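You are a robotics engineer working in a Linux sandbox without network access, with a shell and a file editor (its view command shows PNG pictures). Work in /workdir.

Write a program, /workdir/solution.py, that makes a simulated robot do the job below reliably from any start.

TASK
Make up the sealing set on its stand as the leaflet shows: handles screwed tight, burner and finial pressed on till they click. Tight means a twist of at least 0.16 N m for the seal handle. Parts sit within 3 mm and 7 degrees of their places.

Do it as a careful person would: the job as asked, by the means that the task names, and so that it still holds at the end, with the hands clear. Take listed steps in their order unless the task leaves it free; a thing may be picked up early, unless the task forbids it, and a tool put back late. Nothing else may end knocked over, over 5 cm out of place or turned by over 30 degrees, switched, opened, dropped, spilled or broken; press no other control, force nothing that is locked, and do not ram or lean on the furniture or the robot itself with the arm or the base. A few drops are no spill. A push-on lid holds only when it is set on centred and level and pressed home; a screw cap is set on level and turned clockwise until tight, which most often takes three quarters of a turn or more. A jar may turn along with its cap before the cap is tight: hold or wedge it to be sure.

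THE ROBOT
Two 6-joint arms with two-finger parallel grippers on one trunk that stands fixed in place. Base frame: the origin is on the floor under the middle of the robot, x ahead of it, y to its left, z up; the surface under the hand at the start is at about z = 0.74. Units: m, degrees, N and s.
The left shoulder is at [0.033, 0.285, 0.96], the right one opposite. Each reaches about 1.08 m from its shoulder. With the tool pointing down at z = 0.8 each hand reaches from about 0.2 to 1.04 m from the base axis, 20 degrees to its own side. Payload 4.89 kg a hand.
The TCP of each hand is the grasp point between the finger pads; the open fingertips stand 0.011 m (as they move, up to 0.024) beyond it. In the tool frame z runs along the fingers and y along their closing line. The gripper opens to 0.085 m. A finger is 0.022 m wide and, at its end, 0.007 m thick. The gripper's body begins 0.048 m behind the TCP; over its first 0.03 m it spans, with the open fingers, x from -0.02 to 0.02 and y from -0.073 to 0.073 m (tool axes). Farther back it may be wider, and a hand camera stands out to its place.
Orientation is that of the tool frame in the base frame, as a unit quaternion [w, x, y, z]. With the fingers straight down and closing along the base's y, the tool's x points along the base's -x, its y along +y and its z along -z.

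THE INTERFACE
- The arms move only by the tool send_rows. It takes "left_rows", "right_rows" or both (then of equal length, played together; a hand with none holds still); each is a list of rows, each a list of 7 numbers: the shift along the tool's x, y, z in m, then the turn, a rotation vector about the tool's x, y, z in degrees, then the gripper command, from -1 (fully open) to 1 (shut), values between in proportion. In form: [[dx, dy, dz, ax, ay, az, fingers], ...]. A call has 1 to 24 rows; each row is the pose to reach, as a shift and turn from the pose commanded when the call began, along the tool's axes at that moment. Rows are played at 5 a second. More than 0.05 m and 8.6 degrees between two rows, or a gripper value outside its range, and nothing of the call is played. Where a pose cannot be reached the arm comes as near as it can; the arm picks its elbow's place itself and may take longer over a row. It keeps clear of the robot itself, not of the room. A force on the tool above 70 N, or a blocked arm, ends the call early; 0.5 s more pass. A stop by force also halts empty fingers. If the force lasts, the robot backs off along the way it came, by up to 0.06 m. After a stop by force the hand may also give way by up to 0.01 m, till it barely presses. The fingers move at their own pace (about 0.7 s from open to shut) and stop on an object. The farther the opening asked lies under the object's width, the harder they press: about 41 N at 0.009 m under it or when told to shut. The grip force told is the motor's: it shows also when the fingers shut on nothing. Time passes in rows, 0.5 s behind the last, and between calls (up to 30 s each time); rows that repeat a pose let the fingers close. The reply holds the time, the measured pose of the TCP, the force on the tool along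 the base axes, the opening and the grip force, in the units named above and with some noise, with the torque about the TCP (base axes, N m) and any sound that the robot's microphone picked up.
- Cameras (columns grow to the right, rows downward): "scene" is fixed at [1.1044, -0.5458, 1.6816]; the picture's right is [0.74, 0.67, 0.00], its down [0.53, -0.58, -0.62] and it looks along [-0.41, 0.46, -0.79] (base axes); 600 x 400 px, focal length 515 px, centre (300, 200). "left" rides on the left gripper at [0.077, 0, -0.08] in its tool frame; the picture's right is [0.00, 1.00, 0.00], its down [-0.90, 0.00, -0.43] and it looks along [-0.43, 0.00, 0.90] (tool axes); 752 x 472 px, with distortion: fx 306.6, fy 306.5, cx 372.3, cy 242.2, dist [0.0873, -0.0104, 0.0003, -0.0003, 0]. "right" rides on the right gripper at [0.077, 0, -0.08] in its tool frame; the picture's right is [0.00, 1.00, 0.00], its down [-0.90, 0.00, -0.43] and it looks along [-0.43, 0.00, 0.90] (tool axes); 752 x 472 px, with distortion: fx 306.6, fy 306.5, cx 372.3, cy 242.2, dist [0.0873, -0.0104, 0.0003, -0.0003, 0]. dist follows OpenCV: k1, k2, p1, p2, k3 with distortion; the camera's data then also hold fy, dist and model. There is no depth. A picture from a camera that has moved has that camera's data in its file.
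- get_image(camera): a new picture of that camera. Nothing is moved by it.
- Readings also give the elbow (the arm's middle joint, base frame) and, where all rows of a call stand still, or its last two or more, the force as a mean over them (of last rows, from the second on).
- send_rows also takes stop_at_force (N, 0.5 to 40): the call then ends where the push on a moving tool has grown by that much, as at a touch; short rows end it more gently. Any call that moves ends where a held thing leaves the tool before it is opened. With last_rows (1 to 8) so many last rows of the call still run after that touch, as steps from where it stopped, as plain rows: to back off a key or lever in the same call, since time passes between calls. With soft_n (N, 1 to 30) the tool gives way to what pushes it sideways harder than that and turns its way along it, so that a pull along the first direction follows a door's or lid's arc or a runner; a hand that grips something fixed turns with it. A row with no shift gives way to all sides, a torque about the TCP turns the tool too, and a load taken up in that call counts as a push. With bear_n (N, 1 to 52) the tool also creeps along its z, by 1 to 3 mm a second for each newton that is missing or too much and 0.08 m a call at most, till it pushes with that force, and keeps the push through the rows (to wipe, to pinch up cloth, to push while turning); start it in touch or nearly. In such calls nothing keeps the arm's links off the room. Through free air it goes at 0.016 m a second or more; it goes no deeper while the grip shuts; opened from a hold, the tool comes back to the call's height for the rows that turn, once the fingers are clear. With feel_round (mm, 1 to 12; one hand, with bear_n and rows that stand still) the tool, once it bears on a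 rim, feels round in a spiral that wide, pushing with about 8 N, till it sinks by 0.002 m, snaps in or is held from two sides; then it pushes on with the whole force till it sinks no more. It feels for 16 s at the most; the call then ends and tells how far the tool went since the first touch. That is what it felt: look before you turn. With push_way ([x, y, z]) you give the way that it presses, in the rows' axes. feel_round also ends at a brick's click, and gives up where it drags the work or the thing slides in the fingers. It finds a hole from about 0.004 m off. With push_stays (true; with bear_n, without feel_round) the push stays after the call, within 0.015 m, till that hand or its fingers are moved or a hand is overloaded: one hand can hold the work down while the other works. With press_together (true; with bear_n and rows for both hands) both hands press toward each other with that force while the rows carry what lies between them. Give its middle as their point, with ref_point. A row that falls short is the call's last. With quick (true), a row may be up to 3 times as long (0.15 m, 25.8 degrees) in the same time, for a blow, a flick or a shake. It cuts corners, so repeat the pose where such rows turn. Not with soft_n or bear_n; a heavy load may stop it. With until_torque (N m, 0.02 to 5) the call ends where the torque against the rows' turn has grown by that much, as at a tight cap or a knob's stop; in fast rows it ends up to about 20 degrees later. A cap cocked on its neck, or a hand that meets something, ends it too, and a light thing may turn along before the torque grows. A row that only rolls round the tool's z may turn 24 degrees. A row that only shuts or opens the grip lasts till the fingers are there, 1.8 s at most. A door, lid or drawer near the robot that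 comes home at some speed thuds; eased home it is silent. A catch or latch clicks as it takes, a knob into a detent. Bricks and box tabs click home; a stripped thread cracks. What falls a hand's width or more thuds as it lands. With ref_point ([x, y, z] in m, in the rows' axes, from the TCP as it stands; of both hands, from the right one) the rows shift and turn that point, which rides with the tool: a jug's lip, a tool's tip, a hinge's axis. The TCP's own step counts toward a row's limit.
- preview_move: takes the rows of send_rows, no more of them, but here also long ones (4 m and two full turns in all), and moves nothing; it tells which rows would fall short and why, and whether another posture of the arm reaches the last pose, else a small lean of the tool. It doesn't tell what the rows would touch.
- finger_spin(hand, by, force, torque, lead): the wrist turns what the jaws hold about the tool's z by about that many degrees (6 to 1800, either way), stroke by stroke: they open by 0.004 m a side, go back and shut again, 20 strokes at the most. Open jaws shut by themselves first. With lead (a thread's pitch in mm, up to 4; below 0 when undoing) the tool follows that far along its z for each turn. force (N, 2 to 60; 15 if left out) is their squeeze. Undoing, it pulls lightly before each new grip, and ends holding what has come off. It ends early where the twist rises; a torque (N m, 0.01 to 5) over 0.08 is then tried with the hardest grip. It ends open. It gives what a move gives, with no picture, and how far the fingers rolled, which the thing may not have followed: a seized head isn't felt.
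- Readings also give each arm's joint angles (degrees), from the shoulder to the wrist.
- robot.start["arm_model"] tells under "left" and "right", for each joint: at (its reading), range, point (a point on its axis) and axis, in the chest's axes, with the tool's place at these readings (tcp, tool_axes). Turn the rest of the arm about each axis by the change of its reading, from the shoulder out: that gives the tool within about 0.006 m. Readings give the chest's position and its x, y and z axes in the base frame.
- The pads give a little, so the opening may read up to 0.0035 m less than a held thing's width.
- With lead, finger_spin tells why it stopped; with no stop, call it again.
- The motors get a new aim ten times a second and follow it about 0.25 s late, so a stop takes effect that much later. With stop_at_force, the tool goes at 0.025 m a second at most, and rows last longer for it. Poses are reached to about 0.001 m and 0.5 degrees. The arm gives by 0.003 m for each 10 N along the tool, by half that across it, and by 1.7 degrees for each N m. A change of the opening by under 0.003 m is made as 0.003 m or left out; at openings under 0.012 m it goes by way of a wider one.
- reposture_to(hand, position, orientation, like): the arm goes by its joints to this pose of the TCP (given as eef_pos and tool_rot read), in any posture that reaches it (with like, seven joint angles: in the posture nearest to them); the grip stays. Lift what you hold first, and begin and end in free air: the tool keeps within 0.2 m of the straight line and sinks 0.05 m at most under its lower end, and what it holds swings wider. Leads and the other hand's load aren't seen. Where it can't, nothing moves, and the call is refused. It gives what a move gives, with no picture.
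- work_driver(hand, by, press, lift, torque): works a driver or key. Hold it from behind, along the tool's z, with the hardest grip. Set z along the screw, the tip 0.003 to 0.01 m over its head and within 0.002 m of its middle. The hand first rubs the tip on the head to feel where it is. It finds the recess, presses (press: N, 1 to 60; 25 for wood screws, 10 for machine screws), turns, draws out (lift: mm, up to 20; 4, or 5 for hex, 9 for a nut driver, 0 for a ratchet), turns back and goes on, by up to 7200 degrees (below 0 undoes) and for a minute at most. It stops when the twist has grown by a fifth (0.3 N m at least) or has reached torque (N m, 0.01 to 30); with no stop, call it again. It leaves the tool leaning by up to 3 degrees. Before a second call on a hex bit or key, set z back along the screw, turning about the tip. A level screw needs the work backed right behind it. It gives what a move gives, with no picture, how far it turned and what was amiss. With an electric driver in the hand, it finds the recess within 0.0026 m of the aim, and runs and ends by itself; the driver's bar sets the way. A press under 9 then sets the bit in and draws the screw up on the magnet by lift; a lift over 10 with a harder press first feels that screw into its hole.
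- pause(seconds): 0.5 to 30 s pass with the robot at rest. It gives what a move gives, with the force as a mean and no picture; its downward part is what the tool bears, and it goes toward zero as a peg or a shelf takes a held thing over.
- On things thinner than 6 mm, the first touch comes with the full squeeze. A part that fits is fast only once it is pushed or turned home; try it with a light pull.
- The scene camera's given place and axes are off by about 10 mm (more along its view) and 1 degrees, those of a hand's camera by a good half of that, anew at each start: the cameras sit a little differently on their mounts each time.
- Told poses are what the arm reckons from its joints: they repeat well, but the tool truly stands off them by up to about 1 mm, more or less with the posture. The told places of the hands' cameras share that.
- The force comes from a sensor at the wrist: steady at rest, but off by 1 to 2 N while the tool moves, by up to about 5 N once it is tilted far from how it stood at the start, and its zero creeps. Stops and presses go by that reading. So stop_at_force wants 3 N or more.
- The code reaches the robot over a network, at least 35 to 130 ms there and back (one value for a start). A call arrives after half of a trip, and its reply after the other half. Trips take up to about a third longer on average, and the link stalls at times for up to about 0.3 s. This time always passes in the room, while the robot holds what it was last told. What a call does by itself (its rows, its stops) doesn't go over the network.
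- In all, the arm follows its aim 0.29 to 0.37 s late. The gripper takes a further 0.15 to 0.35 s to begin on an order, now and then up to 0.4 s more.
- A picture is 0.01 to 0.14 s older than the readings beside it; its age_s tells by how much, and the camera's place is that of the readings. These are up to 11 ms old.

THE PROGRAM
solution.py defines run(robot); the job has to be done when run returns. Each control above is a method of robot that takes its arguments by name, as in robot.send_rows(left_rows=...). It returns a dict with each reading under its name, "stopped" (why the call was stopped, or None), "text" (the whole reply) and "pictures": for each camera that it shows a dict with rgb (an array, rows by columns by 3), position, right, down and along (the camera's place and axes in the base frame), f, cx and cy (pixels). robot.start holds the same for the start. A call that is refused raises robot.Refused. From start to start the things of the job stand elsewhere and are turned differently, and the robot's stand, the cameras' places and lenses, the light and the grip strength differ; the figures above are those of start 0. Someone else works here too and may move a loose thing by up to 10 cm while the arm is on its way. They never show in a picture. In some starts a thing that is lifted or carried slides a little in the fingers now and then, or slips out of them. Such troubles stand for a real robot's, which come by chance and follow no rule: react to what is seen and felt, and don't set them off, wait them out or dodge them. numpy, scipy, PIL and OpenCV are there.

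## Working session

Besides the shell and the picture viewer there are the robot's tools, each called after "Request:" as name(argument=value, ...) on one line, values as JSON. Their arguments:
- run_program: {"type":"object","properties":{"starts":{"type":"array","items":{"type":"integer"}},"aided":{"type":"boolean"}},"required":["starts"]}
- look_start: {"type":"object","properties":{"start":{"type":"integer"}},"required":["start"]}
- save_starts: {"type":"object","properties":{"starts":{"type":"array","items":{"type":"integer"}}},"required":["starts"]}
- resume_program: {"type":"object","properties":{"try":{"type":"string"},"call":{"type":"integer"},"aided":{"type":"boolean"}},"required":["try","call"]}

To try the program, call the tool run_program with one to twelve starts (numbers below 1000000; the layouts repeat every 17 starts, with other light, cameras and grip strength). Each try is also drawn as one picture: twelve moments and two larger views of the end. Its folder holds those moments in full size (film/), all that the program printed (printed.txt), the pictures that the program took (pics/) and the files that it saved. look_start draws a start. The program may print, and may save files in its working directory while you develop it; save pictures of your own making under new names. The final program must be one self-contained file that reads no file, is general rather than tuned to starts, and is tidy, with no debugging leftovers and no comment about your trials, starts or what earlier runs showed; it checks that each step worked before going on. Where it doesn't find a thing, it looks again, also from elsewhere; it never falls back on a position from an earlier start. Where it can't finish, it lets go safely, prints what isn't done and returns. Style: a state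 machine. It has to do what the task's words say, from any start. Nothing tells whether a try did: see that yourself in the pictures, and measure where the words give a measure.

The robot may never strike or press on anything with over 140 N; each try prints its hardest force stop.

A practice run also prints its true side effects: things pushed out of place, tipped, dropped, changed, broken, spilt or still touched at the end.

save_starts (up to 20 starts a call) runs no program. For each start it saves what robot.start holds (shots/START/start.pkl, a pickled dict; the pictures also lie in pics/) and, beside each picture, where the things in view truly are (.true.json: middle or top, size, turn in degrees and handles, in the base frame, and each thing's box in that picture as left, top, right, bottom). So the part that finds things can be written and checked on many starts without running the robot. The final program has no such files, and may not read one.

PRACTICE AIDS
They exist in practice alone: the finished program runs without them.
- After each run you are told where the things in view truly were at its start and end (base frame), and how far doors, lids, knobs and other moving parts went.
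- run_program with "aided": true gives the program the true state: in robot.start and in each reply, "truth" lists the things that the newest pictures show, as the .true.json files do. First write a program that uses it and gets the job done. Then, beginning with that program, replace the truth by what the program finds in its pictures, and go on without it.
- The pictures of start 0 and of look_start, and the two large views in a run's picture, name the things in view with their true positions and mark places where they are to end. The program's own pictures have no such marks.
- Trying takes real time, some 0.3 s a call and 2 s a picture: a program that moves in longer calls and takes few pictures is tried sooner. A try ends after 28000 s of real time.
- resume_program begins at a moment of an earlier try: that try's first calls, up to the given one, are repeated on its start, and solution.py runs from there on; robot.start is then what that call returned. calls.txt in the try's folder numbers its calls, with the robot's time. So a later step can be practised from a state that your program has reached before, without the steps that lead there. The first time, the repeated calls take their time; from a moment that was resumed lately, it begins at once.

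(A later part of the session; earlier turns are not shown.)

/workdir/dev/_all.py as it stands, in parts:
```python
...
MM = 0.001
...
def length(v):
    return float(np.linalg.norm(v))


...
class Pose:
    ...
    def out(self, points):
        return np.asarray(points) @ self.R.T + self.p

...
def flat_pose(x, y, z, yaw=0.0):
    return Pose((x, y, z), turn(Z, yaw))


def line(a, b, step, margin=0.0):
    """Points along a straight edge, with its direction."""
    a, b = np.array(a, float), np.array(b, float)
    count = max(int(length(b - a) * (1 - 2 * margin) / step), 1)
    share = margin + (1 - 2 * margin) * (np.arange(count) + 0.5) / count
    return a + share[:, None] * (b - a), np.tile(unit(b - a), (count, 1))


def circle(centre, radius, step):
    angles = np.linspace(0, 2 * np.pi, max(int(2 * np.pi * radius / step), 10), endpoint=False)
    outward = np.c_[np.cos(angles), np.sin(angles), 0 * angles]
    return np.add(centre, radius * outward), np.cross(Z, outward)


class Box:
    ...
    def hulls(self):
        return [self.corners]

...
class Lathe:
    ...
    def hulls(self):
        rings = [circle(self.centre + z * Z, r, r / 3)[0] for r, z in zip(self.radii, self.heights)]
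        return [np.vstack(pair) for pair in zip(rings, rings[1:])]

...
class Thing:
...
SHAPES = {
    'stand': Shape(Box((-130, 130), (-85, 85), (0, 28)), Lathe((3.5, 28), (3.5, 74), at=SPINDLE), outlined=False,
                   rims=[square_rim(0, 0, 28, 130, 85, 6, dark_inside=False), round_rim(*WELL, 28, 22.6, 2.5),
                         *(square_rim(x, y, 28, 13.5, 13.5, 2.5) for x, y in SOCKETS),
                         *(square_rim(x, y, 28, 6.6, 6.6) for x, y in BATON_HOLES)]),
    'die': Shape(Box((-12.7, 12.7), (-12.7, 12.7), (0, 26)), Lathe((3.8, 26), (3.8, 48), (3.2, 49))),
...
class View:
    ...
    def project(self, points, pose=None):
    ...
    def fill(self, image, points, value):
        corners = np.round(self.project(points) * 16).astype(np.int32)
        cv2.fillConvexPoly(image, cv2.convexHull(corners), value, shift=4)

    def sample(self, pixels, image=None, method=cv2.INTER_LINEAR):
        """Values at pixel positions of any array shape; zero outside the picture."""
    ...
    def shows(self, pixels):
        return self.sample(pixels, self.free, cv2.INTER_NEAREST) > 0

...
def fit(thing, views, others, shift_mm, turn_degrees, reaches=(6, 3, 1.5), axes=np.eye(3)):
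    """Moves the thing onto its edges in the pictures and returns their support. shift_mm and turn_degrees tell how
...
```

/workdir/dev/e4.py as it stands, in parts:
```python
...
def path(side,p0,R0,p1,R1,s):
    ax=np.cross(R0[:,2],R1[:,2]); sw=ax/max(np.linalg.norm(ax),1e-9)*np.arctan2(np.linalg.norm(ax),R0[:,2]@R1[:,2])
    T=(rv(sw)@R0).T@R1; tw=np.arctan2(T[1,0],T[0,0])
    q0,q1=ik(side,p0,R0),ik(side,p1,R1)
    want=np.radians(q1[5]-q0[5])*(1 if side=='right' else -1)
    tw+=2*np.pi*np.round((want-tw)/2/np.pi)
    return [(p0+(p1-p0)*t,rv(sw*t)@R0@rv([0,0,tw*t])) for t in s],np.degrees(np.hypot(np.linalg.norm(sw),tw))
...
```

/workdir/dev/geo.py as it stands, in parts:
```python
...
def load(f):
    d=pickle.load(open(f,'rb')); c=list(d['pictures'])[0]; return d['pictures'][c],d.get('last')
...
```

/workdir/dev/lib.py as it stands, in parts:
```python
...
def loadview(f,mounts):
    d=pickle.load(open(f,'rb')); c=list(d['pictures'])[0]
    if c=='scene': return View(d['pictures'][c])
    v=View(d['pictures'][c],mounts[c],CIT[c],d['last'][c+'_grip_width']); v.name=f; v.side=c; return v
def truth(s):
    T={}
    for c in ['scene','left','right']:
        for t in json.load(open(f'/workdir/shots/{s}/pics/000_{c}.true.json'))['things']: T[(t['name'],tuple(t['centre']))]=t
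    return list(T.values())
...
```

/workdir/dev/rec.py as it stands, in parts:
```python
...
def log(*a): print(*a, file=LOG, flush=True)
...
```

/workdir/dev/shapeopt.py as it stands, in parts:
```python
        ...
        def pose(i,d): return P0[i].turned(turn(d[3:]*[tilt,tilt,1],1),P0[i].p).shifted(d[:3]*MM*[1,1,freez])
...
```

```bash
cd /workdir
cat > dev/t_col.py <<'E'
import sys; sys.path.insert(0,'/workdir/dev')
from lib import *
cal=pickle.load(open('dev/cal.pkl','rb'))
K={'seal die':'die','seal ferrule':'ferrule','spirit lamp':'lamp','lamp snuffer':'snuffer','ribbon spool':'red spool','wax baton':'red baton','seal handle':'handle'}
D={}
def feat(c): c=np.log(c+10); return np.stack([c[...,0]-c[...,1],c[...,2]-c[...,1],c.max(-1)],-1)
for s in cal:
    M,p,R=cal[s]; S=Thing('stand',Pose(p,R))
    for a in 'LR':
        V=[loadview(f'runs/007_start{s}/{a}{i}.pkl',M) for i in range(7)]
        P=S.pose.out(np.array([[x,y,28] for x in range(-120,60,10) for y in (-20,-10,0,10)])*MM)
        c=np.median(np.vstack([v.sample(v.project(P)) for v in V[3:]]),0); ref=feat(c)
        print(s,a,c,end=' | ')
        for t in truth(s):
            if t['name'] not in K: continue
            k=K[t['name']]; sh=SHAPES[k]
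            if k=='handle' and t['centre'][2]<.77: continue
            th=Thing(k,flat_pose(*t['centre'][:2],t['centre'][2]-sh.height/2,t['yaw']))
            for v in V[:3]:
                m=np.zeros(v.free.shape,np.uint8)
                for pc in sh.pieces:
                    for h in pc.hulls(): v.fill(m,th.pose.out(h),1)
                m=cv2.erode(m,np.ones((5,5),np.uint8))&v.free
                if m.sum()<40 or length(th.middle-v.pose.p)>.45: continue
                f=feat(cv2.GaussianBlur(v.rgb,(0,0),.8)[m>0])-ref; md=np.median(f,0)
                kk=k if 'red' not in k else ('red' if md[0]>.3 else 'blue' if md[1]>.7 else 'green')+k[3:]
                D.setdefault(kk,[]).append(f[np.random.permutation(len(f))[:60]])
        for v in V[:3]:
            g=np.c_[np.random.uniform(-.15,.2,300)+p[0],np.random.uniform(-.45,.45,300)+p[1],np.full(300,.74)]; u=v.project(g); u=u[v.shows(u)]
            D.setdefault('all',[]).append(feat(v.sample(u))-ref)
    print()
W=900; im=np.full((W,2*W,3),255,np.uint8)
col={'all':(170,170,170),'die':(0,190,230),'ferrule':(255,0,255),'snuffer':(255,200,0),'lamp':(0,100,200),'red spool':(0,0,255),'red baton':(60,60,150),'green spool':(0,200,0),'green baton':(0,110,0),'blue baton':(255,0,0),'handle':(0,0,0)}
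for k in col:
    f=np.vstack(D[k]); print(k,len(f),*np.percentile(f,[5,50,95],axis=0).T)
    for u,v,l in f[np.random.permutation(len(f))[:(15000 if k=='all' else 2500)]]:
        cv2.circle(im,(int(W/2+u*300),int(W/2-v*300)),1,col[k],-1); cv2.circle(im,(int(W*1.5+u*300),int(150-l*300)),1,col[k],-1)
for t in np.arange(-1.5,1.6,.5):
    for o in (0,W): cv2.line(im,(int(o+W/2+t*300),0),(int(o+W/2+t*300),W),(200,150,150))
    cv2.line(im,(0,int(W/2-t*300)),(2*W,int(W/2-t*300)),(200,150,150))
cv2.imwrite('dev/img/t.png',im)
E
python dev/t_col.py
```

```text
0 L [226.07 196.67 149.4 ] | 0 R [211.06 182.4  136.08] | 
1 L [209.95 170.19 117.75] | 1 R [226.12 198.48 145.44] | 
2 L [254.14 231.91 185.01] | 2 R [251.08 217.19 166.43] | 
4 L [215.58 187.75 134.4 ] | 4 R [191.98 163.8  115.14] | 
5 L [253.48 215.14 158.64] | 5 R [228.41 197.44 149.12] | 
6 L [188.58 163.84 115.17] | 6 R [208.16 175.24 124.28] | 
8 L [202.42 175.39 129.11] | 8 R [232.3  177.27 122.62] | 
9 L [237.06 204.25 145.72] | 9 R [205.88 173.31 123.32] | 
11 L [242.03 205.54 155.05] | 11 R [224.29 188.88 141.99] | 
12 L [244.42 212.15 161.68] | 12 R [199.88 168.59 126.02] | 
14 L [187.68 156.11 111.84] | 14 R [232.13 191.64 138.71] | 
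16 L [247.   210.1  152.32] | 16 R [235.72 205.62 153.5 ] | 
all 9334 [-0.11 -0.04  0.18] [-0.21  0.07  0.18] [-0.79 -0.27  0.05]
die 6420 [-0.06  0.13  0.18] [-0.75 -0.6  -0.23] [-0.62 -0.29  0.07]
ferrule 6360 [-0.14 -0.08  0.01] [0.02 0.18 0.25] [-1.26 -0.4   0.07]
snuffer 2160 [-0.13 -0.07 -0.01] [0.03 0.2  0.27] [-0.51 -0.24  0.07]
lamp 2160 [0.22 0.42 0.52] [-0.39 -0.24 -0.08] [-0.8  -0.32  0.07]
red spool 2160 [0.58 0.7  0.79] [0.03 0.14 0.18] [-0.93 -0.17 -0.08]
red baton 4080 [0.3  0.66 0.88] [-0.21 -0.01  0.14] [-0.77 -0.37 -0.08]
green spool 1860 [-0.58 -0.52 -0.41] [-0.22 -0.14 -0.1 ] [-1.17 -0.49 -0.27]
green baton 4080 [-0.63 -0.25  0.07] [-0.29 -0.08  0.62] [-1.09 -0.73 -0.32]Traceback (most recent call last):
  File "/workdir/dev/t_col.py", line 35, in <module>
    f=np.vstack(D[k]); print(k,len(f),*np.percentile(f,[5,50,95],axis=0).T)
                ~^^^
KeyError: 'blue baton'
```

View /workdir/dev/img/t.png

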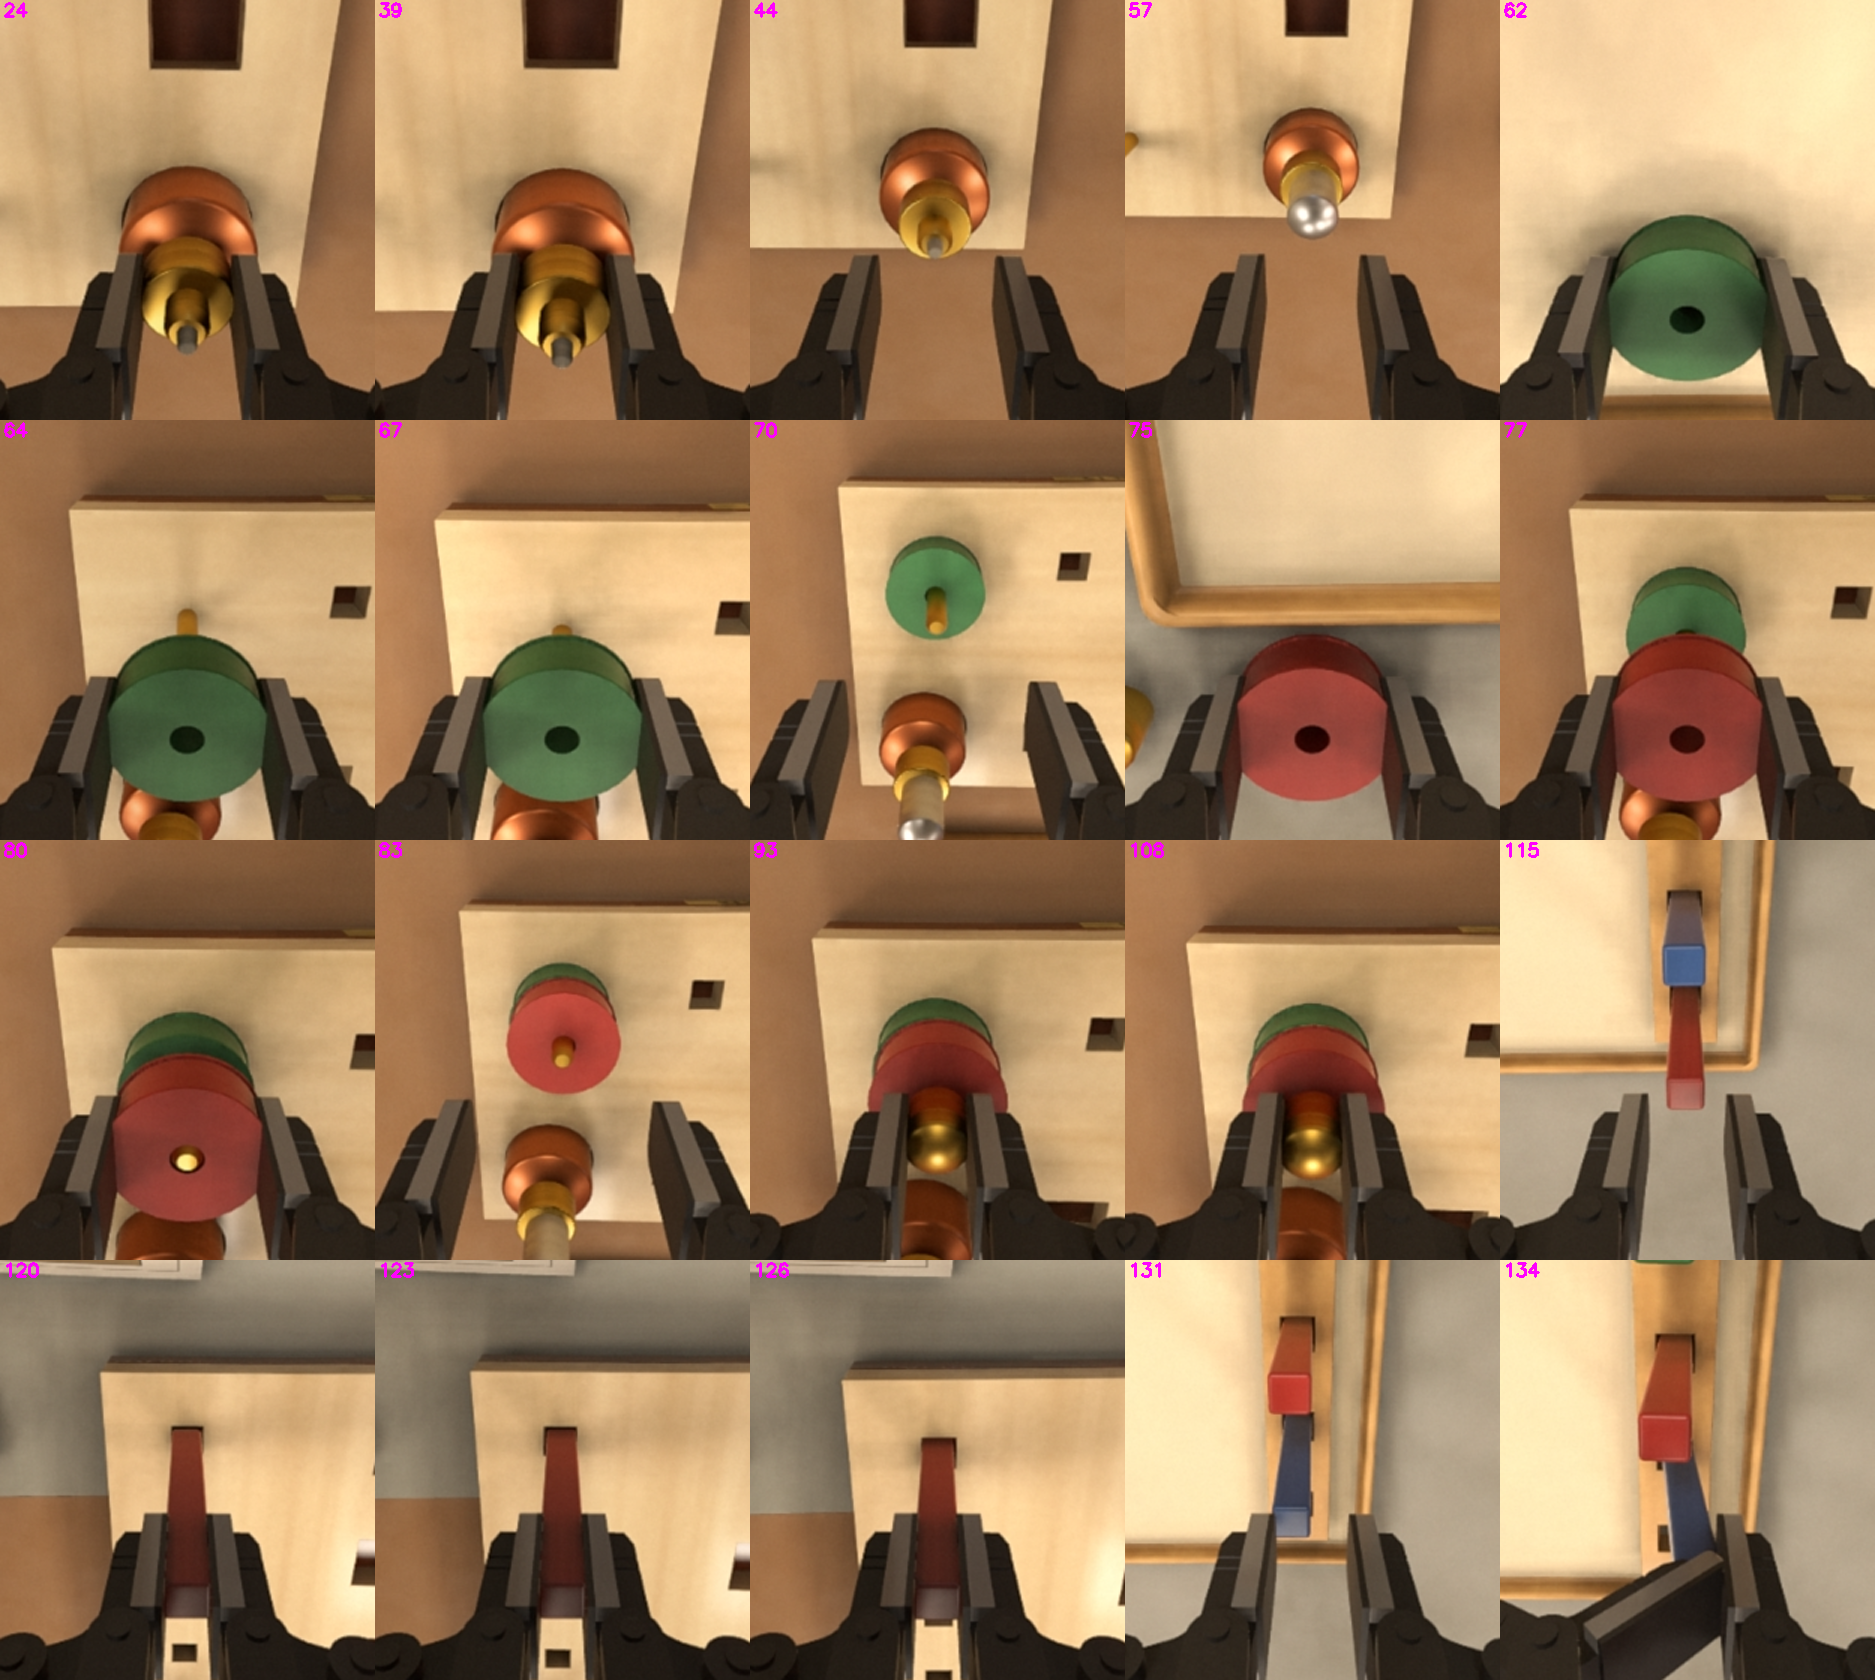

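```bash
cd /workdir; sed -i 's/md\[1\]>.7/md[1]>.15/; s/W=900/W=640/; s/\*300)/*200)/g; s/int(150-l/int(100-l/; s/print(s,a,c,end=.*$//; s/^    print()$//' dev/t_col.py; python dev/t_col.py | tail -4
```

```text
green spool 1860 [-0.59 -0.52 -0.4 ] [-0.23 -0.15 -0.1 ] [-1.22 -0.49 -0.27]
green baton 2040 [-0.65 -0.4   0.06] [-0.3  -0.23 -0.12] [-1.05 -0.67 -0.31]
blue baton 2040 [-0.44 -0.19  0.09] [0.1  0.45 0.64] [-1.11 -0.75 -0.3 ]
handle 2160 [-0.09  0.02  0.12] [-0.01  0.09  0.21] [-1.38 -1.11 -0.29]
```

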